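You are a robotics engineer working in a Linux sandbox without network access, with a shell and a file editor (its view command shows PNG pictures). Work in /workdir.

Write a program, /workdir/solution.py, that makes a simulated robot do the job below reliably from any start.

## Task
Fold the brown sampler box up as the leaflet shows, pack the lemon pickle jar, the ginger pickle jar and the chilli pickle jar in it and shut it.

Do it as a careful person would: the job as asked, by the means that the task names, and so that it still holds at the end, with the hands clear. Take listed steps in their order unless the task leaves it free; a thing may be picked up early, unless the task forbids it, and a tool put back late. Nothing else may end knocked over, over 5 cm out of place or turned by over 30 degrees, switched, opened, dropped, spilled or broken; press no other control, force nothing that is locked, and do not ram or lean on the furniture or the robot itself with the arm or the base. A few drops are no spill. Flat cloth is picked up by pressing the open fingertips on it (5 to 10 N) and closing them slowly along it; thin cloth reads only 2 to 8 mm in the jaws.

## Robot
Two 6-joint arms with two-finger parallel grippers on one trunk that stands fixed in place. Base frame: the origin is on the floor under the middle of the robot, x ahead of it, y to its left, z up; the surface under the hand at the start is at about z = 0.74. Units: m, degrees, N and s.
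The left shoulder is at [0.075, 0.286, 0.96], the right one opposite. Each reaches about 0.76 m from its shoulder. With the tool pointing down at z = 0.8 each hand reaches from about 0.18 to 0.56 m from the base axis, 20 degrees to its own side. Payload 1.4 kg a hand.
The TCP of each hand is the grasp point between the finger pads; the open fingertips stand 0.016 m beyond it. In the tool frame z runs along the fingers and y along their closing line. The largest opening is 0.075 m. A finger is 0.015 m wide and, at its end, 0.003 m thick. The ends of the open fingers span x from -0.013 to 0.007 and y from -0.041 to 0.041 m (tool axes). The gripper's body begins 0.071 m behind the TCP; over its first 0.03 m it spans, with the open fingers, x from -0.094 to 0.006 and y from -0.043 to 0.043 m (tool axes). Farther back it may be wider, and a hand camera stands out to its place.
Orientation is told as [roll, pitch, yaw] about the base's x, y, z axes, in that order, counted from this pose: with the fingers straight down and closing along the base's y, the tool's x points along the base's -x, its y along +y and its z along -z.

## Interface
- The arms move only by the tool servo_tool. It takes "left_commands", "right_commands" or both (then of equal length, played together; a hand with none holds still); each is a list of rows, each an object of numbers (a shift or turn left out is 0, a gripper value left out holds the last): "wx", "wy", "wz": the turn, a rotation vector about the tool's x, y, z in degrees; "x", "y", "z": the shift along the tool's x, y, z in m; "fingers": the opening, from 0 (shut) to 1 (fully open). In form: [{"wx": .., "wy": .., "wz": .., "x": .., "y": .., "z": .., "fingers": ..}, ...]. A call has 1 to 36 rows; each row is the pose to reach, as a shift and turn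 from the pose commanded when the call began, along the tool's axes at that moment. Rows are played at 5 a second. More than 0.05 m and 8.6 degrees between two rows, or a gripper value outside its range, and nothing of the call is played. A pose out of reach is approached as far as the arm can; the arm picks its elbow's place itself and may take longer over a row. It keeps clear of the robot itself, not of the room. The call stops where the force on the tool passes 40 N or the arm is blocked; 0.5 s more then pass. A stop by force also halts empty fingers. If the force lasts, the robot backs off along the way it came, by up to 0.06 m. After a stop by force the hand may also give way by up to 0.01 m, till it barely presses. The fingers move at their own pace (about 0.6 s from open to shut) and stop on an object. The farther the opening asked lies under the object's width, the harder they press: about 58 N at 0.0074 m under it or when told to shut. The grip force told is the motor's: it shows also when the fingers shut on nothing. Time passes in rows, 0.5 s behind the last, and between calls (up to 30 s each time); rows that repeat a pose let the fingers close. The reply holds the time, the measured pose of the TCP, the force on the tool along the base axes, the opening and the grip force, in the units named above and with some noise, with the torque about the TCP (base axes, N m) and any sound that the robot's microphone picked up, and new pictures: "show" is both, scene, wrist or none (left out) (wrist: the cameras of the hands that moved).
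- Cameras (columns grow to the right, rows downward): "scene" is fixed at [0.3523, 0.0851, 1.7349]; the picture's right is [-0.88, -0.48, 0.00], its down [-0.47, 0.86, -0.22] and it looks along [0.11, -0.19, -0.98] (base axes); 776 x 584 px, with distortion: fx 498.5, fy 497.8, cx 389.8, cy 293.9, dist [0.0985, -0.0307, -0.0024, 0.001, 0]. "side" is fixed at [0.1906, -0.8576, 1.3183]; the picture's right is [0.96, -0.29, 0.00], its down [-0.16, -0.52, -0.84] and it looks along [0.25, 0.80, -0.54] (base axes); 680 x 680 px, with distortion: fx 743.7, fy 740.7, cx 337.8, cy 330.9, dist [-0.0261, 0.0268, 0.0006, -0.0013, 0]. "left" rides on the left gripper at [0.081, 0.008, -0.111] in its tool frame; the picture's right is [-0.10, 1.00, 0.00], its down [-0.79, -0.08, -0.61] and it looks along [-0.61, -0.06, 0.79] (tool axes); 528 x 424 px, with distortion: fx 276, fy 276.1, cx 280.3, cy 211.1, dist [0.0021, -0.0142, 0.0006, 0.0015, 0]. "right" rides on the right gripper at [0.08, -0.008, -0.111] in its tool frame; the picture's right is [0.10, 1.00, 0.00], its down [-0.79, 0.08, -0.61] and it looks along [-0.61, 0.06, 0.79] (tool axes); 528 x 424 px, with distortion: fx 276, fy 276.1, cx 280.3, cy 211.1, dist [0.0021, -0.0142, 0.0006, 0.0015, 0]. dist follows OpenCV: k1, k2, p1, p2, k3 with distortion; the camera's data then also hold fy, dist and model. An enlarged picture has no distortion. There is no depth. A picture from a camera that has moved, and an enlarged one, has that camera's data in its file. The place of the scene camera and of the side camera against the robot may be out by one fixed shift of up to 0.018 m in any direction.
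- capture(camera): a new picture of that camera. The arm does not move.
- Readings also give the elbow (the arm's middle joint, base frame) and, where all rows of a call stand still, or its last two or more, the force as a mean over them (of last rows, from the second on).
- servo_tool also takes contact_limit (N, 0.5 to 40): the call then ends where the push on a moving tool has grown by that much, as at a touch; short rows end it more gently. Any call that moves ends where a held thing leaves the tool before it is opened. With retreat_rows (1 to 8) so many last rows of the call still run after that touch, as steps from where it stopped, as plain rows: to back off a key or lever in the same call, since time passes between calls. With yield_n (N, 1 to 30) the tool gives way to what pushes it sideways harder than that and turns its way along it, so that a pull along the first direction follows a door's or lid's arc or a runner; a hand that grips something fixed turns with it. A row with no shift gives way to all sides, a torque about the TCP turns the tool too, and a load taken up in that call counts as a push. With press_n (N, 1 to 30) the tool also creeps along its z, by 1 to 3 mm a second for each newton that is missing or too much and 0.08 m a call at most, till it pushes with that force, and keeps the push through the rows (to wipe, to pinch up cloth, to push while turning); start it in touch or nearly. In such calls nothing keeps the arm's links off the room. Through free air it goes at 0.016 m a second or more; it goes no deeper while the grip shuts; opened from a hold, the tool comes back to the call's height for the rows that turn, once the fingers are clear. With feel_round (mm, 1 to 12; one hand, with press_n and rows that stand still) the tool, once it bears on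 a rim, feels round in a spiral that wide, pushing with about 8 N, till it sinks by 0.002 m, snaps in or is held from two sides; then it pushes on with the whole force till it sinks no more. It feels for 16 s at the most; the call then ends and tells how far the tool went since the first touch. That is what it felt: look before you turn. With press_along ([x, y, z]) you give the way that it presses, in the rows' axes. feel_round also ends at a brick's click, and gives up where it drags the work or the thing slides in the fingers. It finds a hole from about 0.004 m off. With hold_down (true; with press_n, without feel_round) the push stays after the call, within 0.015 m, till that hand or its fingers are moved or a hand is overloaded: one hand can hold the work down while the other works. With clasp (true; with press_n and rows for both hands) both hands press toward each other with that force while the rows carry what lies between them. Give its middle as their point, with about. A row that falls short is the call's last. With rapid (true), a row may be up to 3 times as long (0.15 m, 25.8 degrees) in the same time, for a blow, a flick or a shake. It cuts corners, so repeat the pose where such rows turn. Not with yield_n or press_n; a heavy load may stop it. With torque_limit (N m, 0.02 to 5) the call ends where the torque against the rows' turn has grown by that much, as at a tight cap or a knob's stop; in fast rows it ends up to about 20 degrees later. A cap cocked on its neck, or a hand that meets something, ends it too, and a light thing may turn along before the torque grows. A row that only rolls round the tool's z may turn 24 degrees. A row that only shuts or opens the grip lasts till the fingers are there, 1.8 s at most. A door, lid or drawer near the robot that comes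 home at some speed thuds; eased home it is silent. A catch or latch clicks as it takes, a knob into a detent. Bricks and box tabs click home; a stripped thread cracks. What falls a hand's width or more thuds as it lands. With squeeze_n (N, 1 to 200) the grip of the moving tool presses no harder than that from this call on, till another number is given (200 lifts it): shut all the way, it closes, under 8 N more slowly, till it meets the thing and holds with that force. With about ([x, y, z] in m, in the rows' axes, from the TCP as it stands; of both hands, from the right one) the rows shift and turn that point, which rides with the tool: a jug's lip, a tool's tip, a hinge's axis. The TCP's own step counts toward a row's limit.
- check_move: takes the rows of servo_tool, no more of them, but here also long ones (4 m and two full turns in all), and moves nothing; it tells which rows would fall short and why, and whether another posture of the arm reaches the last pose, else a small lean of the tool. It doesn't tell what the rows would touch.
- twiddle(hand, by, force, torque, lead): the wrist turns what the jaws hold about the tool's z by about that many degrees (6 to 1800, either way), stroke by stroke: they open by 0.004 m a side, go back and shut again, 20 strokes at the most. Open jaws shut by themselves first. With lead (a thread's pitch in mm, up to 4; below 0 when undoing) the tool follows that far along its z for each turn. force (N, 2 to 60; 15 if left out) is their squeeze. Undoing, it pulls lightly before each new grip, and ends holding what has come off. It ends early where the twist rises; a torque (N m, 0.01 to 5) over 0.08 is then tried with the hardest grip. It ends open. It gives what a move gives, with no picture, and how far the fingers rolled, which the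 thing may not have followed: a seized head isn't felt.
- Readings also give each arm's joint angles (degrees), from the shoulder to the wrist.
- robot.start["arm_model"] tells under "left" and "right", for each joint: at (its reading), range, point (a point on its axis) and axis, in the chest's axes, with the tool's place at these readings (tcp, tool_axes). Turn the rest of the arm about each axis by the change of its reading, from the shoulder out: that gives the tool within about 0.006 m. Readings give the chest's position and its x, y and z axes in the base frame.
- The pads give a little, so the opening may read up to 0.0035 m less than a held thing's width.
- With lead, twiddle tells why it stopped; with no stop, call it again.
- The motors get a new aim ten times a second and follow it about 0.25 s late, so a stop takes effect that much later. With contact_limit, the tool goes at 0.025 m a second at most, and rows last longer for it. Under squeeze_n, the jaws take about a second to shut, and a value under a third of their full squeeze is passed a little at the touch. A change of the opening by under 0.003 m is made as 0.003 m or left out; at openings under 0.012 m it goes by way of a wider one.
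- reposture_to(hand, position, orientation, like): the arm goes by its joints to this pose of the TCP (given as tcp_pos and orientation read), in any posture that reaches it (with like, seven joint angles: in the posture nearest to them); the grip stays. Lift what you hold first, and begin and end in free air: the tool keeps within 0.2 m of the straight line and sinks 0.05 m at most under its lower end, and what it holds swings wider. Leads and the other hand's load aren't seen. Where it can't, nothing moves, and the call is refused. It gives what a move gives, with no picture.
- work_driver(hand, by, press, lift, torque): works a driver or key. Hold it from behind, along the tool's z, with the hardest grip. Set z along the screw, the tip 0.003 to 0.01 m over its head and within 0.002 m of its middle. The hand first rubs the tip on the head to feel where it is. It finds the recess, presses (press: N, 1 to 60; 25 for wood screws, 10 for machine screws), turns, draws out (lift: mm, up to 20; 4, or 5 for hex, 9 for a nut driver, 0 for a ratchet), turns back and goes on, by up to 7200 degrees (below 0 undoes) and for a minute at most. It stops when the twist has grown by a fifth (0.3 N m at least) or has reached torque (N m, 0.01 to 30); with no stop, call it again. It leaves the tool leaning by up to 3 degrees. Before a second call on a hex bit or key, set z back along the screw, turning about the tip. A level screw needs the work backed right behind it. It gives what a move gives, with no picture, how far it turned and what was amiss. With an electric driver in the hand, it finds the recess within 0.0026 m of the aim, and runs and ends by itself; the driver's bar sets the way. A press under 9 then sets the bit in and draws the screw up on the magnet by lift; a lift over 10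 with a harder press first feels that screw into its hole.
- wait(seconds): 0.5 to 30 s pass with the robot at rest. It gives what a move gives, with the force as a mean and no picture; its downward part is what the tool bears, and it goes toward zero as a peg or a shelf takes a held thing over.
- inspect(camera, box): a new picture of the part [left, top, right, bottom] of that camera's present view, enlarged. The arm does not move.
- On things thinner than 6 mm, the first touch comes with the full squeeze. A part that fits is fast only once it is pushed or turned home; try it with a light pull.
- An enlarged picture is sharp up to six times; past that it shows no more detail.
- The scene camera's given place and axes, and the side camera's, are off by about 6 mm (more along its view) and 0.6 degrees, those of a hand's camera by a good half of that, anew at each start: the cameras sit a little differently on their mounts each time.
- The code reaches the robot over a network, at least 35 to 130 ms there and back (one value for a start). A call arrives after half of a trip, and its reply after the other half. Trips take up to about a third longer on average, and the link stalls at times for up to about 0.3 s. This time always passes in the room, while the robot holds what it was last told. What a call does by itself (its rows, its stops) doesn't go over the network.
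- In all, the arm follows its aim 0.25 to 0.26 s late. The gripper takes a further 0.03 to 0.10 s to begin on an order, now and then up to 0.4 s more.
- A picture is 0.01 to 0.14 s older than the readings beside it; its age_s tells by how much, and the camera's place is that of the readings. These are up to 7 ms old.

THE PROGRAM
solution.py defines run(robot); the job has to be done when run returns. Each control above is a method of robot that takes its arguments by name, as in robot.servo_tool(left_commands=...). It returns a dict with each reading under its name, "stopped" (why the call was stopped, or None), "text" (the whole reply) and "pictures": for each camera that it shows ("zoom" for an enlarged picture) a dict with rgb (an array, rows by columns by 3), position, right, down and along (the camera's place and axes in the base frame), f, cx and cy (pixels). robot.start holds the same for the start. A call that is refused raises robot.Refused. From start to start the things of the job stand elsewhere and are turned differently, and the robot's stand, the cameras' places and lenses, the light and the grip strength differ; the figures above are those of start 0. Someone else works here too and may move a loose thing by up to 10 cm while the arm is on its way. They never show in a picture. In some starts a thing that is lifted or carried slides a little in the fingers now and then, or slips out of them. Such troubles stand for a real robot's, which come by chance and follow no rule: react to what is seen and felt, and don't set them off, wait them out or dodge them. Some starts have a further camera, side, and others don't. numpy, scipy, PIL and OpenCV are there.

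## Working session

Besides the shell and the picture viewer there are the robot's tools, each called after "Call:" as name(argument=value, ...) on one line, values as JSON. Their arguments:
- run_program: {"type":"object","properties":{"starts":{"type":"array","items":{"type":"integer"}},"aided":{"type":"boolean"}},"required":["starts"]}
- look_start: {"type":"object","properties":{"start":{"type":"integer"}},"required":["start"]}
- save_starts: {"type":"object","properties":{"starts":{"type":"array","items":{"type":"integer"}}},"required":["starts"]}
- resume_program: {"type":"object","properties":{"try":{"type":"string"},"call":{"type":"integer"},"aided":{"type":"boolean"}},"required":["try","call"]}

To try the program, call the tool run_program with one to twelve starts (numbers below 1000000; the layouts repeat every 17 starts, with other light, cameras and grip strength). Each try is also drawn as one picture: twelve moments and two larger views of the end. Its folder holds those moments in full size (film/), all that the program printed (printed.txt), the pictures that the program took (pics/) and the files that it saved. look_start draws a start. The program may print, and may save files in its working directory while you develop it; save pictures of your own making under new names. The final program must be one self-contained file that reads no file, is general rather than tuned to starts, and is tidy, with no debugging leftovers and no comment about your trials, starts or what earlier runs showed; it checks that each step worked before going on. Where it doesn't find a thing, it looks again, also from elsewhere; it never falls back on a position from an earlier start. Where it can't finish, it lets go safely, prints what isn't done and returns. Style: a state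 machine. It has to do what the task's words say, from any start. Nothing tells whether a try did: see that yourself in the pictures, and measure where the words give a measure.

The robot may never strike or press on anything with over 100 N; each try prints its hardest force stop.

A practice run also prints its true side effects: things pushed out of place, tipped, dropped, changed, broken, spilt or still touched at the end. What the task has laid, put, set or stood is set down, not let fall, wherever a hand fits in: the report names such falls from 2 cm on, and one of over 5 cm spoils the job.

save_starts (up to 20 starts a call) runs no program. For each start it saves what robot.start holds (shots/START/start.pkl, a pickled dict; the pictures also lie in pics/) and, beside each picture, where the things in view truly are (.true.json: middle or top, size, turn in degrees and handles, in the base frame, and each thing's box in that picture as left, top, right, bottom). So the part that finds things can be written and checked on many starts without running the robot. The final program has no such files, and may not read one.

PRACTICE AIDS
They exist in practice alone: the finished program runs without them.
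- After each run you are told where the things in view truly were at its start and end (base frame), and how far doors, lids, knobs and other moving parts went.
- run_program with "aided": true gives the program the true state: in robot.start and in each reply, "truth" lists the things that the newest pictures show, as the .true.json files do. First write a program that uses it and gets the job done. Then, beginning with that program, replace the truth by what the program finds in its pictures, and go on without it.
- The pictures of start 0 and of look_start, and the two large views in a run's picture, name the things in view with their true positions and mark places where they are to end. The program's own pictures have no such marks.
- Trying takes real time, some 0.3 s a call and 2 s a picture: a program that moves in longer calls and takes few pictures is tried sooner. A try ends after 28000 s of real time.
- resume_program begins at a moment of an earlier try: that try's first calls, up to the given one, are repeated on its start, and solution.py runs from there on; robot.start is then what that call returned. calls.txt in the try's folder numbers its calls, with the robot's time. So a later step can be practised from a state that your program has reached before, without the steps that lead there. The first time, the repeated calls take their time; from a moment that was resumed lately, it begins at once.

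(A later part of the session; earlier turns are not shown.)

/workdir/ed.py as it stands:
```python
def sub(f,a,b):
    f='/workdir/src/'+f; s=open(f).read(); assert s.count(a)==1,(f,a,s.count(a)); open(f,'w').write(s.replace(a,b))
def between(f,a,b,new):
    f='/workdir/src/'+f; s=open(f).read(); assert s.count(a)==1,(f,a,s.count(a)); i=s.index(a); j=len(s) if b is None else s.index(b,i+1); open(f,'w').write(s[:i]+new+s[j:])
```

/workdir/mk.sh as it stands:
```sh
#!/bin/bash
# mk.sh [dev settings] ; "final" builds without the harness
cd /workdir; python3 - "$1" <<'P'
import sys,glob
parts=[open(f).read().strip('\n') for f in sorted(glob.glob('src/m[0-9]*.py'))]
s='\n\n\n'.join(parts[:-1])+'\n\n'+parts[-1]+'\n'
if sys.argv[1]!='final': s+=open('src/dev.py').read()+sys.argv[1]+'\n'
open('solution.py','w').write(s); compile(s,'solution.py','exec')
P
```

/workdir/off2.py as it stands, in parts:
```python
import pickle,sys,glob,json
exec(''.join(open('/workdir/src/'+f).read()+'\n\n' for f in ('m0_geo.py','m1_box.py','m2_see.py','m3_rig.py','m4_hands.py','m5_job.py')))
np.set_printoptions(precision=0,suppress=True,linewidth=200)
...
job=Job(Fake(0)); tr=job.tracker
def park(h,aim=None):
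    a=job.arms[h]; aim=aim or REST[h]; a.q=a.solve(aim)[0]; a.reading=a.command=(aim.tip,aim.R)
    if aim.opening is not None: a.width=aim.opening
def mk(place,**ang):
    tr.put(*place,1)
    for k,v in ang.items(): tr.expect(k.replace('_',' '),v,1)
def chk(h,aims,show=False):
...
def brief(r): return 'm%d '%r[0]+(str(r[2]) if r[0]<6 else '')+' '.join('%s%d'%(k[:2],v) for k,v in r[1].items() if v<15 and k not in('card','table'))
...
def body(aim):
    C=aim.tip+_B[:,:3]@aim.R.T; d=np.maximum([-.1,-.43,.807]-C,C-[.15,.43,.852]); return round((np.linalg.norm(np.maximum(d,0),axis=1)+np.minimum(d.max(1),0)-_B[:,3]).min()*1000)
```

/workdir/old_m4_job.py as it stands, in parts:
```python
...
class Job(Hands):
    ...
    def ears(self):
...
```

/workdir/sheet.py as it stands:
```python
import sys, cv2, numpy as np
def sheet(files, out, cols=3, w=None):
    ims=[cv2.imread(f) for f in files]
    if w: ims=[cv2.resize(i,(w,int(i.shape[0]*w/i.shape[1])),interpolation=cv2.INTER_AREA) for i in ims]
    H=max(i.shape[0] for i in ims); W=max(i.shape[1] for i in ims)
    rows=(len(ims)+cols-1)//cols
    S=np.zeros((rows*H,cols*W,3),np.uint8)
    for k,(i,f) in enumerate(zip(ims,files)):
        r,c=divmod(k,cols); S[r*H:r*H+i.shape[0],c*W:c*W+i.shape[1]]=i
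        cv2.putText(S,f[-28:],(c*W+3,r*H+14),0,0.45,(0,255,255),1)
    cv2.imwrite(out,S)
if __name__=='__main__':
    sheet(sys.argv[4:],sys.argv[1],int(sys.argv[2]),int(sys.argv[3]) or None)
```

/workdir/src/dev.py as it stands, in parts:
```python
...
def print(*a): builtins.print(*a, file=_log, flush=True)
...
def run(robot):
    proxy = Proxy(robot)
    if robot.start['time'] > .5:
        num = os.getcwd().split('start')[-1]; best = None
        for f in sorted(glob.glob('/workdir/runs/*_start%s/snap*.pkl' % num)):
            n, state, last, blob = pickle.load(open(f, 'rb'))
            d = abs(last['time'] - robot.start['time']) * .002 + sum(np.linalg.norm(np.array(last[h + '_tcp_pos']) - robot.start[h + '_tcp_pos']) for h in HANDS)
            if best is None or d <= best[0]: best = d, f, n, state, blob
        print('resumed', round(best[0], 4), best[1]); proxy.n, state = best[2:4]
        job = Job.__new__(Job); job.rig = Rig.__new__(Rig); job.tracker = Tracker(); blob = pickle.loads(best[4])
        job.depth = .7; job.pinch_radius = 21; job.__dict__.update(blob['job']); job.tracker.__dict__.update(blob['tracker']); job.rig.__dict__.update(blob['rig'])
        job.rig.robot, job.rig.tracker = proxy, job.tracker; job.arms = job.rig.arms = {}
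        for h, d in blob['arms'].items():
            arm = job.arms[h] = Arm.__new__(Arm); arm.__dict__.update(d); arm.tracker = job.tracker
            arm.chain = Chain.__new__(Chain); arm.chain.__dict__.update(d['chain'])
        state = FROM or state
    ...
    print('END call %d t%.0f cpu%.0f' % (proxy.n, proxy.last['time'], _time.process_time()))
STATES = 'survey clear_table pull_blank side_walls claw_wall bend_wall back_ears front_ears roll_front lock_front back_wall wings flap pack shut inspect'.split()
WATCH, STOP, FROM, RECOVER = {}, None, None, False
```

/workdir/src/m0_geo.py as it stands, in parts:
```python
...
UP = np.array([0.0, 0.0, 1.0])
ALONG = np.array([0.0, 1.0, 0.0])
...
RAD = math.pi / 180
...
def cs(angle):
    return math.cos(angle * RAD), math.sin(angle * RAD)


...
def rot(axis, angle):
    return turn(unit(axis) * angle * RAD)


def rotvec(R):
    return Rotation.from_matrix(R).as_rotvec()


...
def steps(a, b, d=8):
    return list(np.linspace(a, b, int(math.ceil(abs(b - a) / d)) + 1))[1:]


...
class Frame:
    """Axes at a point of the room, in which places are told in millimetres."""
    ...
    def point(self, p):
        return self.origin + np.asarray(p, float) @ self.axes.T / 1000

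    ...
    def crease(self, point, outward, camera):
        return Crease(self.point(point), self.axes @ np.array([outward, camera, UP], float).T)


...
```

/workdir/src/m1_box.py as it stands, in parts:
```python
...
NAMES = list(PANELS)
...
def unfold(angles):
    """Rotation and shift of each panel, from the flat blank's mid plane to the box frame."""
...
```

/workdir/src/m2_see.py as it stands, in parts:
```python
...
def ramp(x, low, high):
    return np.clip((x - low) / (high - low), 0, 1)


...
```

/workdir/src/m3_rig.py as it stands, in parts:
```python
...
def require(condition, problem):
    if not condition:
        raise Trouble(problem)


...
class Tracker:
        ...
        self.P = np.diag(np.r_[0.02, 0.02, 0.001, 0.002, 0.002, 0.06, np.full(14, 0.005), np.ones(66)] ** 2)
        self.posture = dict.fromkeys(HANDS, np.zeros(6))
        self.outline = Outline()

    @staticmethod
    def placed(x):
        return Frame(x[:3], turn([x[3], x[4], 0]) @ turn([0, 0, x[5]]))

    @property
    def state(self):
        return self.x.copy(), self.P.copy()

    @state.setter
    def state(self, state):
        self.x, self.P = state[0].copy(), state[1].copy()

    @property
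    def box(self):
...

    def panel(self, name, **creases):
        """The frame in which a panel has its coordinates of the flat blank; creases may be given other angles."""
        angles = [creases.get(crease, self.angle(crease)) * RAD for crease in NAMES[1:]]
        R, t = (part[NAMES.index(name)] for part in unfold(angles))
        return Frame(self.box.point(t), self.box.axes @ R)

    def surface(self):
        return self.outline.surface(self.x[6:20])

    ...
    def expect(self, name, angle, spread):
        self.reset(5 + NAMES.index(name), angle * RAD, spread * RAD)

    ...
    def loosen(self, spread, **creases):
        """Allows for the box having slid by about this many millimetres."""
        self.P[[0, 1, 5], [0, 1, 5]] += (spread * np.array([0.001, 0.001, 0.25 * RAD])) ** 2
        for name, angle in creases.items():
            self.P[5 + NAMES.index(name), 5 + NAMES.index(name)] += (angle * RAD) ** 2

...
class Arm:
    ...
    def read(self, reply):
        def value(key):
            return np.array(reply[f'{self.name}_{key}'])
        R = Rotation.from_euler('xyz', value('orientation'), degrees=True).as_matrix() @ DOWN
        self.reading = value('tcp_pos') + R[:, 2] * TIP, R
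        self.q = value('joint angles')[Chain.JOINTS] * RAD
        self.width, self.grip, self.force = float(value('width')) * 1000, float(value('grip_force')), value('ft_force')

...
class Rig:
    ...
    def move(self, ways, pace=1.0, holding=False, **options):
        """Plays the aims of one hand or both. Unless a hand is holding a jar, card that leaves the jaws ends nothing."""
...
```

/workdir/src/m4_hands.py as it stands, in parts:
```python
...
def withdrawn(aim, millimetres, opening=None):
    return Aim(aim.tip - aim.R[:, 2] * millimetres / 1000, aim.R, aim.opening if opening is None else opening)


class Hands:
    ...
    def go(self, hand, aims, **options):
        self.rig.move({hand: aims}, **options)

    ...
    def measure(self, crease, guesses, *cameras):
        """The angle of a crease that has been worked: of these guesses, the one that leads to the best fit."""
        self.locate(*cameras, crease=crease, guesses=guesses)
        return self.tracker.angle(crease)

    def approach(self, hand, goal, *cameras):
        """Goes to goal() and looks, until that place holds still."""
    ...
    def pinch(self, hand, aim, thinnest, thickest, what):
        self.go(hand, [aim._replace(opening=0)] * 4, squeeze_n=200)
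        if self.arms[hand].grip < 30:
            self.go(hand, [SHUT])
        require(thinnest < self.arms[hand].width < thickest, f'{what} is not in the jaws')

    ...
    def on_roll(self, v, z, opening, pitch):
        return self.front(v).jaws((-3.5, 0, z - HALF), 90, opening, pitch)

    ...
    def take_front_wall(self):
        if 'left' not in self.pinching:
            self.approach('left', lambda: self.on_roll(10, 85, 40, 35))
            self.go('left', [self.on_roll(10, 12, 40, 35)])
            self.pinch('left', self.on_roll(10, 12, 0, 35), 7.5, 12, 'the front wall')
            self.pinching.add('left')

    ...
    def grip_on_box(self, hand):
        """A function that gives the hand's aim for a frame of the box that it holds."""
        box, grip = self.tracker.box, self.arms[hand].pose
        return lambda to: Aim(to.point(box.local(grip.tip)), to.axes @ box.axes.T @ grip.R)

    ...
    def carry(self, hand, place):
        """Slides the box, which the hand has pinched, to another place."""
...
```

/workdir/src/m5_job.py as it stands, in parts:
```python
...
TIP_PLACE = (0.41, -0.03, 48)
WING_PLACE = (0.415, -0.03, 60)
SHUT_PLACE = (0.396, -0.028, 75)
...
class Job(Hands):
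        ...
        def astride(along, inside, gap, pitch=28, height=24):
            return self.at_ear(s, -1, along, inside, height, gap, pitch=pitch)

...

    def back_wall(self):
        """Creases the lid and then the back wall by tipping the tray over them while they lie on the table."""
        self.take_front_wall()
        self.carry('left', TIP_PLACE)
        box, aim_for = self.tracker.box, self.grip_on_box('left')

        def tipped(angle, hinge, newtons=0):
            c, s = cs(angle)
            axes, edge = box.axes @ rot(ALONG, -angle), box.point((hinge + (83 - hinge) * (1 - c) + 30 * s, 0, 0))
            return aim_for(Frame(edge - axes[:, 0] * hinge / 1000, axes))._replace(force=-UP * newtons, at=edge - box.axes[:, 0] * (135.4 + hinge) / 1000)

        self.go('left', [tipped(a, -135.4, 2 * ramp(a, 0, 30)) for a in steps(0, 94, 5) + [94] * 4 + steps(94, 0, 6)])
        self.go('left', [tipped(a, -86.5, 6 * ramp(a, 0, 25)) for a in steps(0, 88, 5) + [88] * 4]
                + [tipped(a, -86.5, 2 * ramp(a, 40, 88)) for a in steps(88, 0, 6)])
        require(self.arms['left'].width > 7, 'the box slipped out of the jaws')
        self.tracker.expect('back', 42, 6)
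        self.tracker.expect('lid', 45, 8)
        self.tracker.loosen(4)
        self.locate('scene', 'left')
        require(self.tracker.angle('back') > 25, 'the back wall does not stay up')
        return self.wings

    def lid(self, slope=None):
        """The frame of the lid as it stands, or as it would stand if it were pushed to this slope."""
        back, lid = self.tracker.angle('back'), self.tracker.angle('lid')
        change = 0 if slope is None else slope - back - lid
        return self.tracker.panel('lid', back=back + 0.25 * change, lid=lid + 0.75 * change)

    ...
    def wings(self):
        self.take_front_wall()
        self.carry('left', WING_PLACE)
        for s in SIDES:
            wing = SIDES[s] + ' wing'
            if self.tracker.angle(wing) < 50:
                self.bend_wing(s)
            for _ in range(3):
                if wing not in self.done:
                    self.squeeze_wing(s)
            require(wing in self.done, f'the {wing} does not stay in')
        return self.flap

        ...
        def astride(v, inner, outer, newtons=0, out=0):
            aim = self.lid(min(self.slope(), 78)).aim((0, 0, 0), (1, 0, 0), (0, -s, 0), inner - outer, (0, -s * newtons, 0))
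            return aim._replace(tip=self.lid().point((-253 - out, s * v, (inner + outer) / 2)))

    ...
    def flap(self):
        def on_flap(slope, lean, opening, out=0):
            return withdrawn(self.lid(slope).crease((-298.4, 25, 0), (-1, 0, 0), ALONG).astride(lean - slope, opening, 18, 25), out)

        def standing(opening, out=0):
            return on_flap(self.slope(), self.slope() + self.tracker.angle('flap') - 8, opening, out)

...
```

View /workdir/v/a.png

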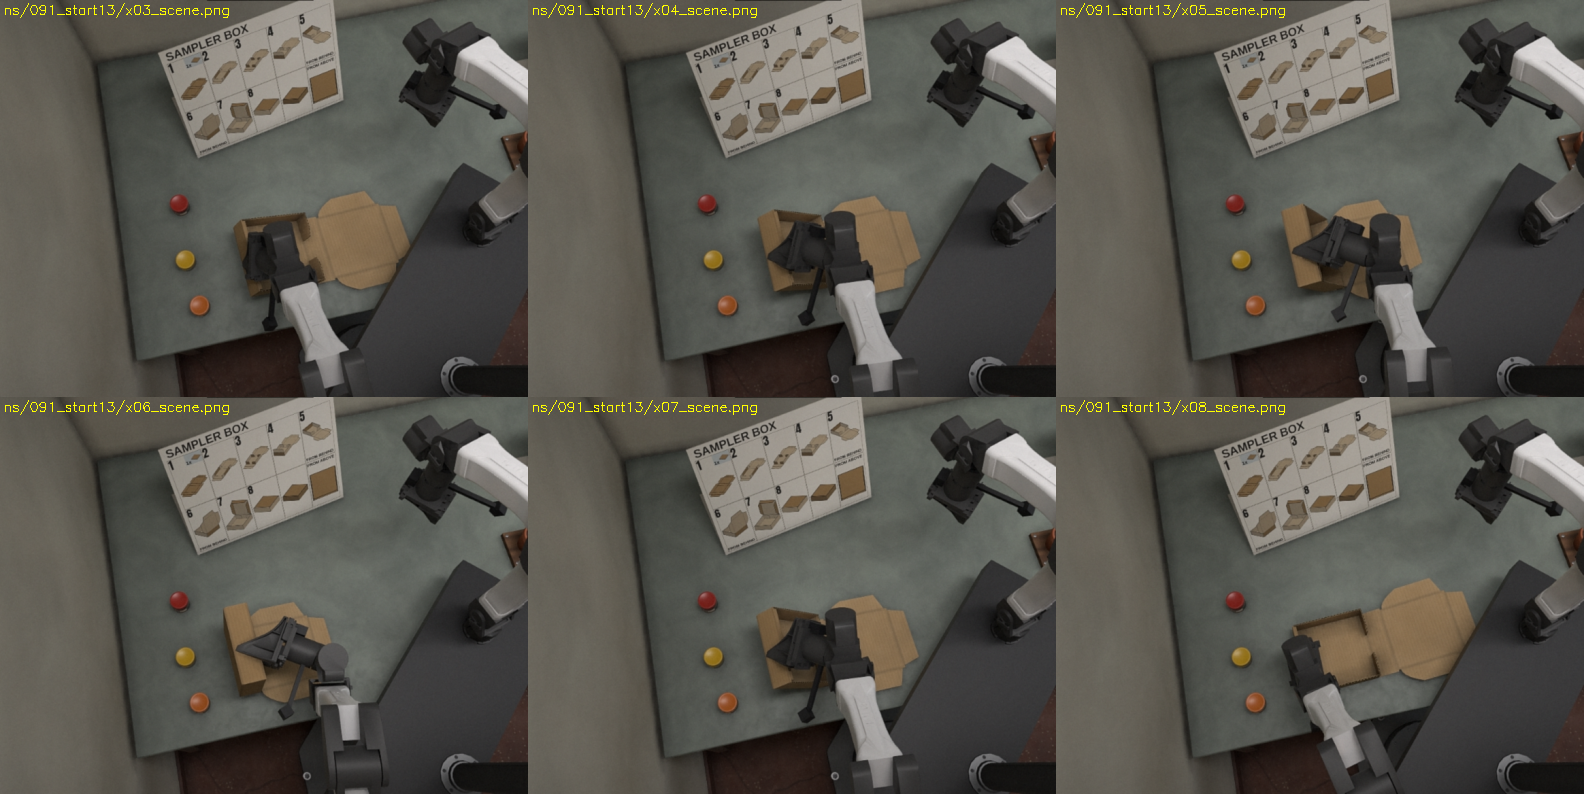

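```bash
cd /workdir
cat e15.py; cut -c1-150 runs/052_start0/log.txt | grep -v "^ *$" | head -70
```

```text
def main(robot):
    g=Rig(robot,0); B=g.B
    flat=g.cmd['left']; sv=lambda n='': g.look('side',(-120,0,90),half=.22,name=n)
    g.go('left',tilt(g,'left',9),say='tilt')
    V=40
    F=Hinge(B.P(-86.5,V,1.5),B.D(-1,0),UP,B.D(0,1))
    def at(a,r,e,M=0): return tipW(F.O+F.dir(a)*r/1000+F.dir(a-90)*.003,F.R(e),F=F.dir(min(a,70)+110)*M if M else None)
    def T(u,z,e=45): return tipW(B.P(u,V*min(1,(u+400)/250),z),F.R(e))
    g.go('right',[up(g,'right'),T(-360,110,70),T(-360,40,50),T(-355,8,50),T(-318,8,50)],say='under'); g.look('right')
    g.go('right',[T(-310,60),T(-280,110),T(-230,150),T(-170,155),T(-110,145),T(-60,125,50),T(-50,120,50)],say='lid'); sv()
    g.go('right',[T(-120,110,40),T(-165,70,35),T(-160,30,35),T(-145,12,35),T(-116,10,35)],say='low'); sv(); g.look('right')
    def L(a): return W(*flat,F=-UP*4-F.dir(min(a,70)+110)*7,at=B.P(-100,V,25))
    g.go(left=[W(*flat),L(20),L(20)],right=[at(14,33,35,3),at(18,33,35,7),at(20,33,35,7)],say='flat'); sv()
    A=steps(20,55); g.go(left=[L(a) for a in A],right=[at(a,33,35,7) for a in A],say='55'); sv()
    A=steps(55,110)+[110]*2; g.go(left=[L(a) for a in A],right=[at(a,35,35,7) for a in A],say='110'); sv()
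    g.go(left=[W(*flat)],right=[at(a,36,35) for a in steps(110,45)]+[T(-150,40,35),T(-200,70,40),T(-260,140,60)],say='back'); sv()
    carry(g,'left',(.42,-.02),62,lift=.001); sv(); B=g.B
    for s in (1,-1):
        g.look('scene'); bk,ld=g.ang['back wall'],g.ang['lid']; print(bk,ld)
        way=[wingW(B,bk,ld,s,a,0,0) for a in steps(0,125)]; print('margin',margin(g,'right',way))
        w0=wingW(B,bk,ld,s,0,0,50,out=60)
        g.go('right',[up(g,'right',max(1.0,w0[0][2])),W(w0[0]+UP*.03,w0[1],.05),w0,wingW(B,bk,ld,s,0,0,50)],say='by'); sv()
        g.go('right',[W(f=0)]*2,say='pinch'); g.look('right')
        g.go('right',way,say='bent'); sv()
        g.go('right',[wingW(B,bk,ld,s,a,0,0) for a in steps(125,70)]+[wingW(B,bk,ld,s,70,0,25)]*2+[wingW(B,bk,ld,s,70,0,25,out=60)],say='off'); sv()
resumed 0.0005 /workdir/runs/049_start0/rec.pkl
tilt    t380.9 l tip(88 24 16) z(-0.15 -0.18 -0.97) F(0 2 -1) T(0.1 -0.2 0.1) w8.6 g59
under   t385.0 r tip(-318 13 8) z(0.64 0.00 -0.77) F(-1 -2 -1) T(0.1 -0.0 0.0) w0.0 g42
  >> 0  Lside=89 Lwing=1 Rbe=92 Rfe=90 Rside=91 front=90 inner=97 top=84 box 401 -37 757 75 9
lid     t388.4 r tip(-54 37 120) z(0.64 0.01 -0.77) F(-3 2 2) T(0.1 -0.0 0.0) w0.0 g42
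  >> 1  Lbe=94 back=10 flap=-1 lid=116 box 401 -31 756 75 8
low     t390.8 r tip(-124 33 13) z(0.82 0.01 -0.57) F(-0 -2 -0) T(0.0 -0.0 0.1) w0.0 g42
  >> 2  Lfe=90 back=-1 lid=55 box 402 -33 756 75 8
  >> 3  
flat    t392.6 l tip(77 21 15) z(0.02 -0.19 -0.98) F(1 -3 7) T(0.3 0.7 -0.0) w8.6 g58
flat    t392.6 r tip(-119 35 19) z(0.85 0.03 -0.53) F(-1 1 -5) T(-0.0 0.1 0.0) w0.0 g42
  >> 4  back=31 lid=53 box 402 -42 746 75 2
55      t394.5 l tip(84 23 15) z(0.01 -0.18 -0.98) F(4 -2 4) T(0.2 0.5 -0.1) w8.6 g58
55      t394.5 r tip(-104 36 28) z(0.82 0.01 -0.57) F(-5 -3 -6) T(0.0 -0.0 0.1) w0.0 g41
  >> 5  back=44
110     t397.1 l tip(89 23 15) z(0.02 -0.18 -0.98) F(6 -2 2) T(0.1 0.3 -0.0) w8.6 g58
110     t397.1 r tip(-78 39 31) z(0.80 -0.01 -0.59) F(-10 1 -2) T(0.0 0.1 0.1) w0.0 g42
  >> 6  back=90 lid=31 box 404 -35 743 76 1
back    t401.0 l tip(82 22 16) z(0.01 -0.17 -0.98) F(1 -1 -0) T(0.0 -0.1 -0.0) w8.6 g58
back    t401.0 r tip(-263 21 141) z(0.51 0.00 -0.86) F(0 0 -3) T(-0.0 -0.1 -0.0) w0.0 g41
  >> 7  inner=98 lid=53 top=82 box 402 -37 743 75 0
carry   t403.9 l tip(105 -11 18) z(-0.04 -0.17 -0.98) F(1 3 -1) T(-0.0 -0.1 0.0) w8.6 g58
  >> 8  back=44 box 419 -24 745 62 1
  >> 9  
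43.8 53.4
margin 13
   ! right hand OOR: row 14 (row 14: joint 4 at its end (1 is at the shoulder); short by 0.008 m and 6.0 degrees)
by      t407.8 r tip(-186 39 245) z(0.12 0.33 -0.94) F(-1 1 -1) T(0.0 -0.0 -0.0) w49.5 g0
MOVE FELL SHORT
```

```bash
cd /workdir; d=runs/091_start13; ls $d $d/pics | tr '\n' ' '; python3 sheet.py v/a.png 3 528 $d/x0[3-8]_left.png
```

```text
runs/091_start13: a000.png a001.png a002.png calls.txt film film.png log.txt pics printed.txt snap176.pkl solution.py x03_left.png x03_scene.png x04_left.png x04_scene.png x05_left.png x05_scene.png x06_left.png x06_scene.png x07_left.png x07_scene.png x08_left.png x08_scene.png  runs/091_start13/pics: 221_left.json 221_left.png 225_zoom.json 225_zoom.png 226_left.json 226_left.png 228_scene.json 228_scene.png 229_left.json 229_left.png 231_scene.json 231_scene.png 232_left.json 232_left.png 234_scene.json 234_scene.png 235_left.json 235_left.png 237_scene.json 237_scene.png 238_left.json 238_left.png 240_scene.json 240_scene.png 241_left.json 241_left.png 243_scene.json 243_scene.png 244_left.json 244_left.png 
```

View /workdir/v/a.png

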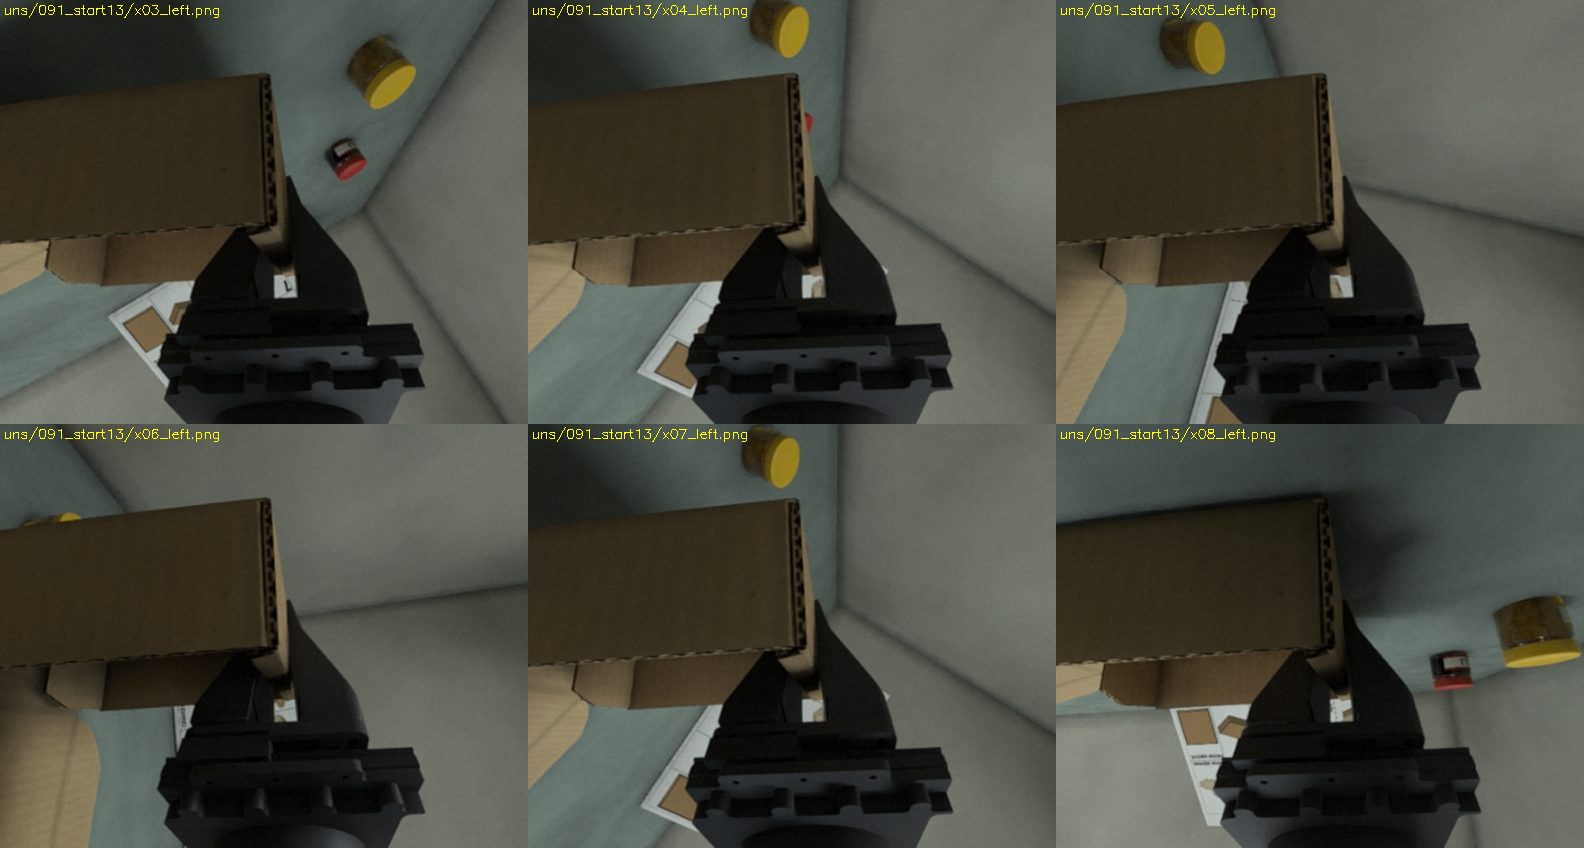

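```bash
cd /workdir; cat > t.py <<'E'
exec(open('/workdir/off2.py').read())
def on_flap(back,lid,lean,opening,pitch,out=0,v=25):
    return withdrawn(tr.panel('lid',back=back,lid=lid).crease((-298.4, v, 0), (-1, 0, 0), ALONG).astride(lean - back-lid, opening, 18, pitch), out)
for place in (TIP_PLACE,WING_PLACE,(.405,-.03,68),SHUT_PLACE):
    mk(place,far_wall=89,near_wall=89,near_back_ear=90,far_back_ear=90,near_front_ear=90,far_front_ear=90,front=90,top=78,inner=101,back=15)
    park('left',job.on_roll(10,12,8,35))
    for pitch in (10,25,40):
        out=[]
        for b,l,lean,op,o in ((5,0,40,70,55),(15,0,38,70,55),(15,0,38,70,0),(35,0,38,70,55),(20,40,65,0,0),(5,85,90,0,0),(0,100,100,0,0),(0,118,115,0,0),(0,118,130,0,0),(35,50,85,30,55)):
            a=on_flap(b,l,lean,op,pitch,o); r=chk('right',[a]); out.append(brief(r)+('tb%d'%r[1]['table'] if r[1]['table']<15 else '')+(' B%d'%body(a) if body(a)<15 else ''))
        print(place[2],pitch,' | '.join(out))
E
python3 t.py | cut -c1-330
```

```text
48 10 m6 ch-43 B-50 | m8 ch-30 B-18 | m-5 [-57. -17. 180.  21.  37. -12.]ch-45 B-51 | m7 ch-8 | m30  | m22  | m9  | m-23 [ 40.  60.  33. 111. 103.  82.]ar-6 | m-99 [ 41.  81.   1. 135. 105.  84.]ar-27 | m10 
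48 25 m2 [-138.   13.  173.   46.   70.  -94.]ch-55 B-53 | m4 [-138.   -3.  171.   65.   70.  -94.]ch-30 B-24 | m-48 [  96. -136.  178.  122.  144.  142.]ch-62tb-21 B-54 | m-18 [-147.  -38.  167.  106.   77.  -99.]ch-10 | m28  | m22  | m10  | m-20 [ 46.  57.  40. 108. 116.  88.]ar-23 | m-99 [ 46.  81.   1. 136. 116.  88.]ar-53 |
48 40 m-6 [ 168.   27.  167.   46.  101. -124.]ch-56 B-44 | m-5 [ 167.   13.  167.   61.  102. -123.]ch-44 B-35 | m-18 [ 144.   24.  178.   34.  122. -136.]ch-56 B-48 | m-19 [ 143.  -19.  163.   91.  123. -137.]ch-14 | m13  | m19  | m8  | m-18 [ 52.  55.  46. 106. 128.  94.]ar-54 | m-99 [ 51.  82.   2. 137. 128.  93.]ar-89 | m4 
60 10 m22 ch-43 B-20 | m24 ch-19 B-12 | m15 ch-33 B6 | m27  | m37  | m24  | m12  | m-18 [ 40.  58.  37. 106. 108.  71.]ar-5 | m-99 [ 42.  81.   1. 133. 111.  75.]ar-29 | m12 
60 25 m8 ch-45 B-44 | m11 ch-30 B-24 | m0 [-50.  -5. 175.  -6.  35.   1.]ch-45 B-15 | m15 ch-1 | m28  | m31  | m18  | m-8 [ 46.  50.  52.  96. 120.  75.]ar-13 | m-99 [ 47.  81.   1. 132. 123.  78.]ar-50 | m18 
60 40 m0 [-95.   9. 175.  24.  34. -61.]ch-56 B-44 | m2 [-95.  -9. 173.  45.  33. -61.]ch-38 B-35 | m-99 [-39. 146.   1. 163.  53.  27.]le-234 ch9tb-219 B-39 | m8 ch-13 | m21  | m35  | m23  | m-1 [ 52.  45.  64.  89. 133.  80.]ar-43 | m-32 [ 52.  71.  24. 120. 135.  82.]ar-81 | m20 
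68 10 m36 ch-25 B8 | m38 ch0 | m30 ch-25 B6 | m29  | m42  | m26  | m15  | m-11 [ 41.  52.  48.  99. 110.  64.]ar-10 | m-99 [ 44.  81.   1. 132. 115.  69.]ar-28 | m13 
68 25 m20 ch-45 B-17 | m22 ch-23 B-4 | m13 ch-41 B-15 | m24  | m31  | m35  | m24  | m1 [ 47.  43.  63.  87. 122.  67.]ar-12 | m-31 [ 49.  70.  23. 119. 126.  72.]ar-52 | m22 
68 40 m6 ch-56 B-44 | m8 ch-38 B-26 | m-4 [-50.   5. 179. -35.  33.   9.]ch-56 B-39 | m10 ch5 | m20  | m44  | m33  | m10 ar-35 | m-13 [ 54.  55.  52. 101. 138.  74.]ar-79 | m28 
75 10 m41 le3 ch-25 B8 | m33 ch0 | m37 le14 ch-16 B7 | m25  | m42  | m27  | m17  | m-6 [ 42.  48.  55.  94. 112.  58.]ar-13 | m-99 [ 45.  78.   6. 128. 118.  64.]ar-37 | m14 
75 25 m31 ch-29 B-17 | m33 ch-23 | m25 ch-25 B-15 | m32  | m35  | m39  | m29  | m7 ar-17 | m-17 [ 50.  58.  45. 105. 129.  66.]ar-50 | m25 
75 40 m14 ch-56 B-44 | m16 ch-38 B-13 | m8 ch-49 B-39 | m16  | m22  | m49  | m40  | m20 ar-29 | m-2 [ 55.  48.  66.  90. 140.  66.]ar-77 | m35 
```

```bash
cd /workdir; cat > e.py <<'E'
exec(open('/workdir/ed.py').read())
between('m5_job.py','    def back_wall(self):','    def lid(self','''    def tipper(self):
        """A function that tips the tray, which the left hand holds, about a line across it: it gives the tray's
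        frame and the hand's aim. The tray slides on the table meanwhile, so that the hand stays within reach."""
        box, aim_for = self.tracker.box, self.grip_on_box('left')

        def tipped(angle, hinge):
            c, s = cs(angle)
            axes, edge = box.axes @ rot(ALONG, -angle), box.point((hinge + (83 - hinge) * (1 - c) + 30 * s, 0, 0))
            tray = Frame(edge - axes[:, 0] * hinge / 1000, axes)
            return tray, aim_for(tray)._replace(at=edge - box.axes[:, 0] * 0.049)
        return tipped

    def back_wall(self):
        """Tips the tray up onto its back wall, which lies on the table."""
        self.take_front_wall()
        self.carry('left', TIP_PLACE)
        tipped = self.tipper()
        course = [(a, 6 * ramp(a, 0, 25)) for a in steps(0, 89, 5) + [89] * 6] + [(a, 2 * ramp(a, 40, 89)) for a in steps(89, 0, 6)]
        self.go('left', [tipped(angle, -86.5)[1]._replace(force=-UP * newtons) for angle, newtons in course])
        require(self.arms['left'].width > 7, 'the box slipped out of the jaws')
        self.tracker.loosen(4)
        require(self.measure('back', (35, 18, 0), 'scene', 'left') > 6, 'the back wall does not stay bent')
        return self.crease_lid

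    def on_flap(self, lid, lean, opening, v=25, pitch=25, out=0):
        """The jaws astride the flap of a lid in this frame, leaning at an angle to the table."""
        slope = math.degrees(math.atan2(-lid.axes[2, 0], lid.axes[2, 2]))
        return withdrawn(lid.crease((-298.4, v, 0), (-1, 0, 0), ALONG).astride(lean - slope, opening, 18, pitch), out)

    def crease_lid(self):
        """The left hand offers the flap to the right one, which bends the lid over while it keeps the back wall down."""
        def offered(opening, out=0):
            return self.on_flap(self.tracker.panel('lid'), self.slope() + self.tracker.angle('flap') + 25, opening, 0, 15, out)

        self.take_front_wall()
        self.carry('left', LID_PLACE)
        tipped, flat = self.tipper(), self.tracker.box
        self.go('left', [tipped(angle, 88)[1] for angle in steps(0, -25, 5)])
        try:
            self.tracker.box = tipped(-25, 88)[0]
            self.tracker.loosen(3, back=8, lid=4)
            self.approach('right', lambda: offered(70, 55), 'scene')
            self.go('right', [offered(70), offered(40), offered(12)])
            self.pinch('right', offered(0), 1, 4.5, 'the flap')
        finally:
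            self.tracker.box = flat
        start = -25, self.tracker.angle('back'), self.tracker.angle('lid')
        course = [*np.linspace(start, (0, 15, 70), 7), *np.linspace((0, 15, 70), (15, 0, 114), 7), *[(15, 0, 114)] * 6,
                  *np.linspace((15, 0, 114), (0, 32, 56), 7)]
        ways = {'left': [], 'right': []}
        for angle, back, lid in course:
            tray, aim = tipped(angle, 88 if angle < 0 else -135.4)
            ways['left'].append(aim)
            ways['right'].append(self.on_flap(self.tracker.panel('lid', tray, back=back, lid=lid), back + lid - angle, 0, 0, 15))
        self.rig.move(ways)
        last = ways['right'][-1]._replace(opening=30)
        self.go('right', [last] * 2 + [withdrawn(last, 45)])
        self.tracker.expect('back', 35, 9)
        self.tracker.loosen(3, flap=4)
        require(self.measure('lid', (58, 35, 5), 'scene', 'right', 'left') > 30, 'the lid does not stay bent')
        return self.wings

''')
between('m5_job.py',"        def on_flap(slope, lean, opening, out=0):","        def standing",'''        def on_flap(slope, lean, opening, out=0):
            return self.on_flap(self.lid(slope), lean, opening, out=out)

''')
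sub('m5_job.py',"WING_PLACE = ","LID_PLACE = (0.41, -0.03, 66)\nWING_PLACE = ")
between('m3_rig.py','    def panel(self','    def surface(self','''    def panel(self, name, box=None, **creases):
        """The frame in which a panel has its coordinates of the flat blank; the box may be given another frame or other angles."""
        angles, box = [creases.get(crease, self.angle(crease)) * RAD for crease in NAMES[1:]], box or self.box
        R, t = (part[NAMES.index(name)] for part in unfold(angles))
        return Frame(box.point(t), box.axes @ R)

''')
sub('m3_rig.py','''    @property
    def heading(self):''','''    @box.setter
    def box(self, box):
        self.x[:3], self.x[3:5] = box.origin, rotvec(box.axes @ rot(UP, -self.heading))[:2]

    @property
    def heading(self):''')
sub('dev.py','back_wall wings','back_wall crease_lid wings')
E
python3 e.py; cat > t.py <<'E'
exec(open('/workdir/off2.py').read())
for place in (WING_PLACE,(.41,-.03,66),SHUT_PLACE):
  for v,pitch in ((0,15),(-25,15),(0,5),(-20,25)):
    mk(place,far_wall=89,near_wall=89,near_back_ear=90,far_back_ear=90,near_front_ear=90,far_front_ear=90,front=90,top=78,inner=101,back=15)
    park('left',job.on_roll(10,12,8,35)); tipped=job.tipper(); out=[]
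    for ang,b,l,op,o in ((-25,5,0,70,55),(-25,15,0,70,0),(-25,35,0,70,55),(0,15,70,0,0),(15,0,114,0,0),(0,32,56,30,45)):
        tray,aim=tipped(ang,88 if ang<0 else -135.4); m=chk('left',[aim])[0]; park('left',aim._replace(opening=8))
        a=job.on_flap(tr.panel('lid',tray,back=b,lid=l),b+l-ang,op,v,pitch,o); r=chk('right',[a]); out.append('L%d '%m+brief(r)+(' B%d'%body(a) if body(a)<15 else ''))
    print(place[2],v,pitch,' | '.join(out))
E
python3 t.py | cut -c1-260
```

```text
60 0 15 L61 m17  | L61 m32  | L61 m21  | L62 m31  | L66 m14  | L62 m14 
60 -25 15 L61 m23  | L61 m36  | L61 m22  | L62 m32  | L66 m14  | L62 m15 
60 0 5 L61 m11  | L61 m36  | L61 m13  | L62 m25  | L66 m9  | L62 m9 
60 -20 25 L61 m25  | L61 m27  | L61 m29  | L62 m38  | L66 m20  | L62 m21 
66 0 15 L55 m17  | L55 m39  | L55 m19  | L58 m33  | L65 m17 ar11 | L58 m16 
66 -25 15 L55 m21  | L55 m39  | L55 m20  | L58 m33  | L65 m16  | L58 m16 
66 0 5 L55 m9  | L55 m31  | L55 m10  | L58 m25  | L65 m9  | L58 m8 
66 -20 25 L55 m25  | L55 m33  | L55 m29  | L58 m41  | L65 m24 ar12 | L58 m24 
75 0 15 L45 m12  | L45 m36  | L45 m16  | L53 m34  | L60 m20 ar6 | L53 m18 
75 -25 15 L45 m15  | L45 m37  | L45 m17  | L53 m33  | L60 m20  | L53 m18 
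75 0 5 L45 m1 [-42.  21. 104.  87.  36. -41.] | L45 m23  | L45 m5 [-8.  1. 86. 83. 61. 10.] | L53 m24  | L60 m11  | L53 m8 
75 -20 25 L45 m25  | L45 m38  | L45 m28  | L53 m43  | L60 m30 ar7 | L53 m28 
```

```bash
cd /workdir; cat > e.py <<'E'
exec(open('/workdir/ed.py').read())
sub('m5_job.py',"LID_PLACE = (0.41, -0.03, 66)\n","")
sub('m5_job.py',"self.carry('left', LID_PLACE)","self.carry('left', WING_PLACE)")
sub('m5_job.py',"def on_flap(self, lid, lean, opening, v=25, pitch=25, out=0):","def on_flap(self, lid, v, lean, opening, out=0):")
sub('m5_job.py',"opening, 18, pitch), out)","opening, 18, 25), out)")
sub('m5_job.py',"self.on_flap(self.tracker.panel('lid'), self.slope() + self.tracker.angle('flap') + 25, opening, 0, 15, out)","self.on_flap(self.tracker.panel('lid'), -20, self.slope() + self.tracker.angle('flap') + 25, opening, out)")
sub('m5_job.py',"lid=lid), back + lid - angle, 0, 0, 15))","lid=lid), -20, back + lid - angle, 0))")
sub('m5_job.py',"self.on_flap(self.lid(slope), lean, opening, out=out)","self.on_flap(self.lid(slope), 25, lean, opening, out)")
E
python3 e.py; ./mk.sh "WATCH={'crease_lid':'scene','wings':'','flap':''};STOP='shut'"
```

```text
(no output)
```

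Call:
resume_program(try="090_start13", call=176, aided=true)

```text
start 13: the program ran to its end; ended at 343 s after 0 calls; force stops 0; side effects: none; picture: runs/092_start13/film.png
truly, at the start (base frame, m): brown sampler box middle [0.503, -0.16, 0.741], turned 155.0 degrees; lemon pickle jar middle [0.582, 0.055, 0.76], turned 112.0 degrees; brown sampler box inside top [0.503, -0.162, 0.743], turned 155.0 degrees; ginger pickle jar middle [0.44, 0.176, 0.76], turned 132.0 degrees; chilli pickle jar middle [0.687, -0.004, 0.76], turned 164.0 degrees; brown sampler box right side middle [0.407, -0.116, 0.741], turned to 0.0 degrees (shut 90.0, open 0.0); brown sampler box right back ear middle [0.361, -0.217, 0.741], turned to 0.0 degrees (shut 90.0, open 0.0); brown sampler box right front ear middle [0.454, -0.014, 0.741], turned to -0.0 degrees (shut 90.0, open 0.0); brown sampler box right lid wing middle [0.324, -0.32, 0.741], turned to 0.0 degrees (shut 90.0, open 0.0); brown sampler box back wall middle [0.457, -0.261, 0.741], turned to -0.0 degrees (shut 90.0, open 0.0); brown sampler box inner wall middle [0.573, -0.009, 0.741], turned to 0.0 degrees (shut 90.0, open 0.0); brown sampler box wall top middle [0.561, -0.034, 0.741], turned to -0.0 degrees (shut 90.0, open 0.0); brown sampler box lid middle [0.413, -0.358, 0.741], turned to 0.0 degrees (shut 90.0, open 0.0); brown sampler box front wall middle [0.55, -0.059, 0.741], turned to -0.0 degrees (shut 90.0, open 0.0); brown sampler box left side middle [0.6, -0.205, 0.741], turned to 0.0 degrees (shut 90.0, open 0.0); brown sampler box left back ear middle [0.553, -0.305, 0.741], turned to 0.0 degrees (shut 90.0, open 0.0)
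truly, at the end (base frame, m): brown sampler box middle [0.33, -0.129, 0.742], turned 143.0 degrees; lemon pickle jar middle [0.592, 0.102, 0.76], turned 116.0 degrees; brown sampler box inside top [0.328, -0.131, 0.743], turned 143.0 degrees; ginger pickle jar middle [0.501, 0.171, 0.76], turned 134.0 degrees; chilli pickle jar middle [0.687, -0.004, 0.76], turned 164.0 degrees; brown sampler box right front ear middle [0.338, -0.031, 0.767], turned to 89.6 degrees (shut 90.0, open 0.0); brown sampler box wall top middle [0.38, -0.063, 0.791], turned to 79.9 degrees (shut 90.0, open 0.0); brown sampler box inner wall middle [0.378, -0.066, 0.768], turned to 99.2 degrees (shut 90.0, open 0.0); brown sampler box front wall middle [0.382, -0.06, 0.766], turned to 89.5 degrees (shut 90.0, open 0.0); brown sampler box right side middle [0.264, -0.08, 0.766], turned to 88.8 degrees (shut 90.0, open 0.0); brown sampler box left front ear middle [0.422, -0.095, 0.767], turned to 89.6 degrees (shut 90.0, open 0.0); brown sampler box left side middle [0.395, -0.179, 0.766], turned to 88.8 degrees (shut 90.0, open 0.0); brown sampler box right back ear middle [0.236, -0.163, 0.767], turned to 89.5 degrees (shut 90.0, open 0.0); brown sampler box left back ear middle [0.323, -0.229, 0.767], turned to 89.8 degrees (shut 90.0, open 0.0); brown sampler box back wall middle [0.262, -0.218, 0.742], turned to -0.1 degrees (shut 90.0, open 0.0); brown sampler box left lid wing middle [0.273, -0.363, 0.742], turned to 1.0 degrees (shut 90.0, open 0.0)
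truly, parts that move: brown sampler box right side turns from 90 (shut) to 0 (open) degrees: 0 at the start, 0 to 88.8 on the way, 88.8 at the end; brown sampler box right back ear turns from 90 (shut) to 0 (open) degrees: 0 at the start, 0 to 89.5 on the way, 89.5 at the end; brown sampler box right front ear turns from 90 (shut) to 0 (open) degrees: -0 at the start, -0 to 89.6 on the way, 89.6 at the end; brown sampler box right lid wing turns from 90 (shut) to 0 (open) degrees: 0 at the start, 0 to 0 on the way, 0 at the end; brown sampler box back wall turns from 90 (shut) to 0 (open) degrees: -0 at the start, -0.1 to -0 on the way, -0.1 at the end; brown sampler box inner wall turns from 90 (shut) to 0 (open) degrees: 0 at the start, 0 to 99.2 on the way, 99.2 at the end; brown sampler box wall top turns from 90 (shut) to 0 (open) degrees: -0 at the start, -0 to 79.9 on the way, 79.9 at the end; brown sampler box lid turns from 90 (shut) to 0 (open) degrees: 0 at the start, 0 to 0 on the way, 0 at the end
```

```bash
cd /workdir; d=$(ls -d runs/* | tail -1); echo $d; cat $d/log.txt
```

```text
runs/092_start13
resumed 0.0 /workdir/runs/091_start13/snap176.pkl
Traceback (most recent call last):
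  File "solution.py", line 1948, in run
    try: job.work(getattr(job, state))
                  ~~~~~~~^^^^^^^^^^^^
AttributeError: 'Job' object has no attribute 'exp'

END call 176 t343 cpu0
```

```bash
cd /workdir; sed -i "s/if best is None or d <= best\[0\]: best/if state != 'exp' and (best is None or d <= best[0]): best/" src/dev.py; ./mk.sh "WATCH={'crease_lid':'scene','wings':'','flap':''};STOP='shut'"; cat > go.sh <<'E'
cd /workdir; for d in $(ls -d runs/* | tail -${1:-1}); do echo "#### $d"; cat $d/log.txt | cut -c1-230; done; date
E
chmod +x go.sh
```

```text
(no output)
```

Call:
resume_program(try="090_start13", call=176, aided=true)

```text
start 13: the program ran to its end; ended at 434 s after 55 calls; force stops 0; side effects: sampler front is still touched; sampler inner is still touched; picture: runs/093_start13/film.png
truly, at the start (base frame, m): brown sampler box middle [0.503, -0.16, 0.741], turned 155.0 degrees; lemon pickle jar middle [0.582, 0.055, 0.76], turned 112.0 degrees; brown sampler box inside top [0.503, -0.162, 0.743], turned 155.0 degrees; ginger pickle jar middle [0.44, 0.176, 0.76], turned 132.0 degrees; chilli pickle jar middle [0.687, -0.004, 0.76], turned 164.0 degrees; brown sampler box right side middle [0.407, -0.116, 0.741], turned to 0.0 degrees (shut 90.0, open 0.0); brown sampler box right back ear middle [0.361, -0.217, 0.741], turned to 0.0 degrees (shut 90.0, open 0.0); brown sampler box right front ear middle [0.454, -0.014, 0.741], turned to -0.0 degrees (shut 90.0, open 0.0); brown sampler box right lid wing middle [0.324, -0.32, 0.741], turned to 0.0 degrees (shut 90.0, open 0.0); brown sampler box back wall middle [0.457, -0.261, 0.741], turned to -0.0 degrees (shut 90.0, open 0.0); brown sampler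 box inner wall middle [0.573, -0.009, 0.741], turned to 0.0 degrees (shut 90.0, open 0.0); brown sampler box wall top middle [0.561, -0.034, 0.741], turned to -0.0 degrees (shut 90.0, open 0.0); brown sampler box lid middle [0.413, -0.358, 0.741], turned to 0.0 degrees (shut 90.0, open 0.0); brown sampler box front wall middle [0.55, -0.059, 0.741], turned to -0.0 degrees (shut 90.0, open 0.0); brown sampler box left side middle [0.6, -0.205, 0.741], turned to 0.0 degrees (shut 90.0, open 0.0); brown sampler box left back ear middle [0.553, -0.305, 0.741], turned to 0.0 degrees (shut 90.0, open 0.0)
truly, at the end (base frame, m): brown sampler box middle [0.419, -0.037, 0.742], turned 152.0 degrees; lemon pickle jar middle [0.592, 0.102, 0.76], turned 116.0 degrees; brown sampler box inside top [0.418, -0.038, 0.744], turned 152.0 degrees; ginger pickle jar middle [0.501, 0.171, 0.76], turned 134.0 degrees; chilli pickle jar middle [0.687, -0.004, 0.76], turned 164.0 degrees; brown sampler box front wall middle [0.46, 0.039, 0.768], turned to 90.2 degrees (shut 90.0, open 0.0); brown sampler box inner wall middle [0.457, 0.034, 0.769], turned to 103.8 degrees (shut 90.0, open 0.0); brown sampler box wall top middle [0.458, 0.036, 0.793], turned to 76.6 degrees (shut 90.0, open 0.0); brown sampler box right front ear middle [0.412, 0.062, 0.768], turned to 89.8 degrees (shut 90.0, open 0.0); brown sampler box left front ear middle [0.505, 0.011, 0.768], turned to 89.8 degrees (shut 90.0, open 0.0); brown sampler box lid flap middle [0.321, -0.219, 0.926], turned to -2.2 degrees (shut 90.0, open 0.0); brown sampler box right side middle [0.346, 0.002, 0.767], turned to 88.7 degrees (shut 90.0, open 0.0); brown sampler box left lid wing middle [0.424, -0.229, 0.836], turned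 to 0.9 degrees (shut 90.0, open 0.0); brown sampler box left side middle [0.491, -0.076, 0.767], turned to 88.7 degrees (shut 90.0, open 0.0); brown sampler box lid middle [0.34, -0.182, 0.833], turned to 46.3 degrees (shut 90.0, open 0.0); brown sampler box right back ear middle [0.331, -0.085, 0.767], turned to 88.4 degrees (shut 90.0, open 0.0)
truly, parts that move: brown sampler box right side turns from 90 (shut) to 0 (open) degrees: 0 at the start, 0 to 88.8 on the way, 88.7 at the end; brown sampler box right back ear turns from 90 (shut) to 0 (open) degrees: 0 at the start, 0 to 89.5 on the way, 88.4 at the end; brown sampler box right front ear turns from 90 (shut) to 0 (open) degrees: -0 at the start, -0 to 89.9 on the way, 89.8 at the end; brown sampler box right lid wing turns from 90 (shut) to 0 (open) degrees: 0 at the start, 0 to 172 on the way, 95 at the end; brown sampler box back wall turns from 90 (shut) to 0 (open) degrees: -0 at the start, -0.1 to 29.7 on the way, 20.5 at the end; brown sampler box inner wall turns from 90 (shut) to 0 (open) degrees: 0 at the start, 0 to 103.8 on the way, 103.8 at the end; brown sampler box wall top turns from 90 (shut) to 0 (open) degrees: -0 at the start, -0 to 79.9 on the way, 76.6 at the end; brown sampler box lid turns from 90 (shut) to 0 (open) degrees: 0 at the start, -2.8 to 67.5 on the way, 46.3 at the end
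```

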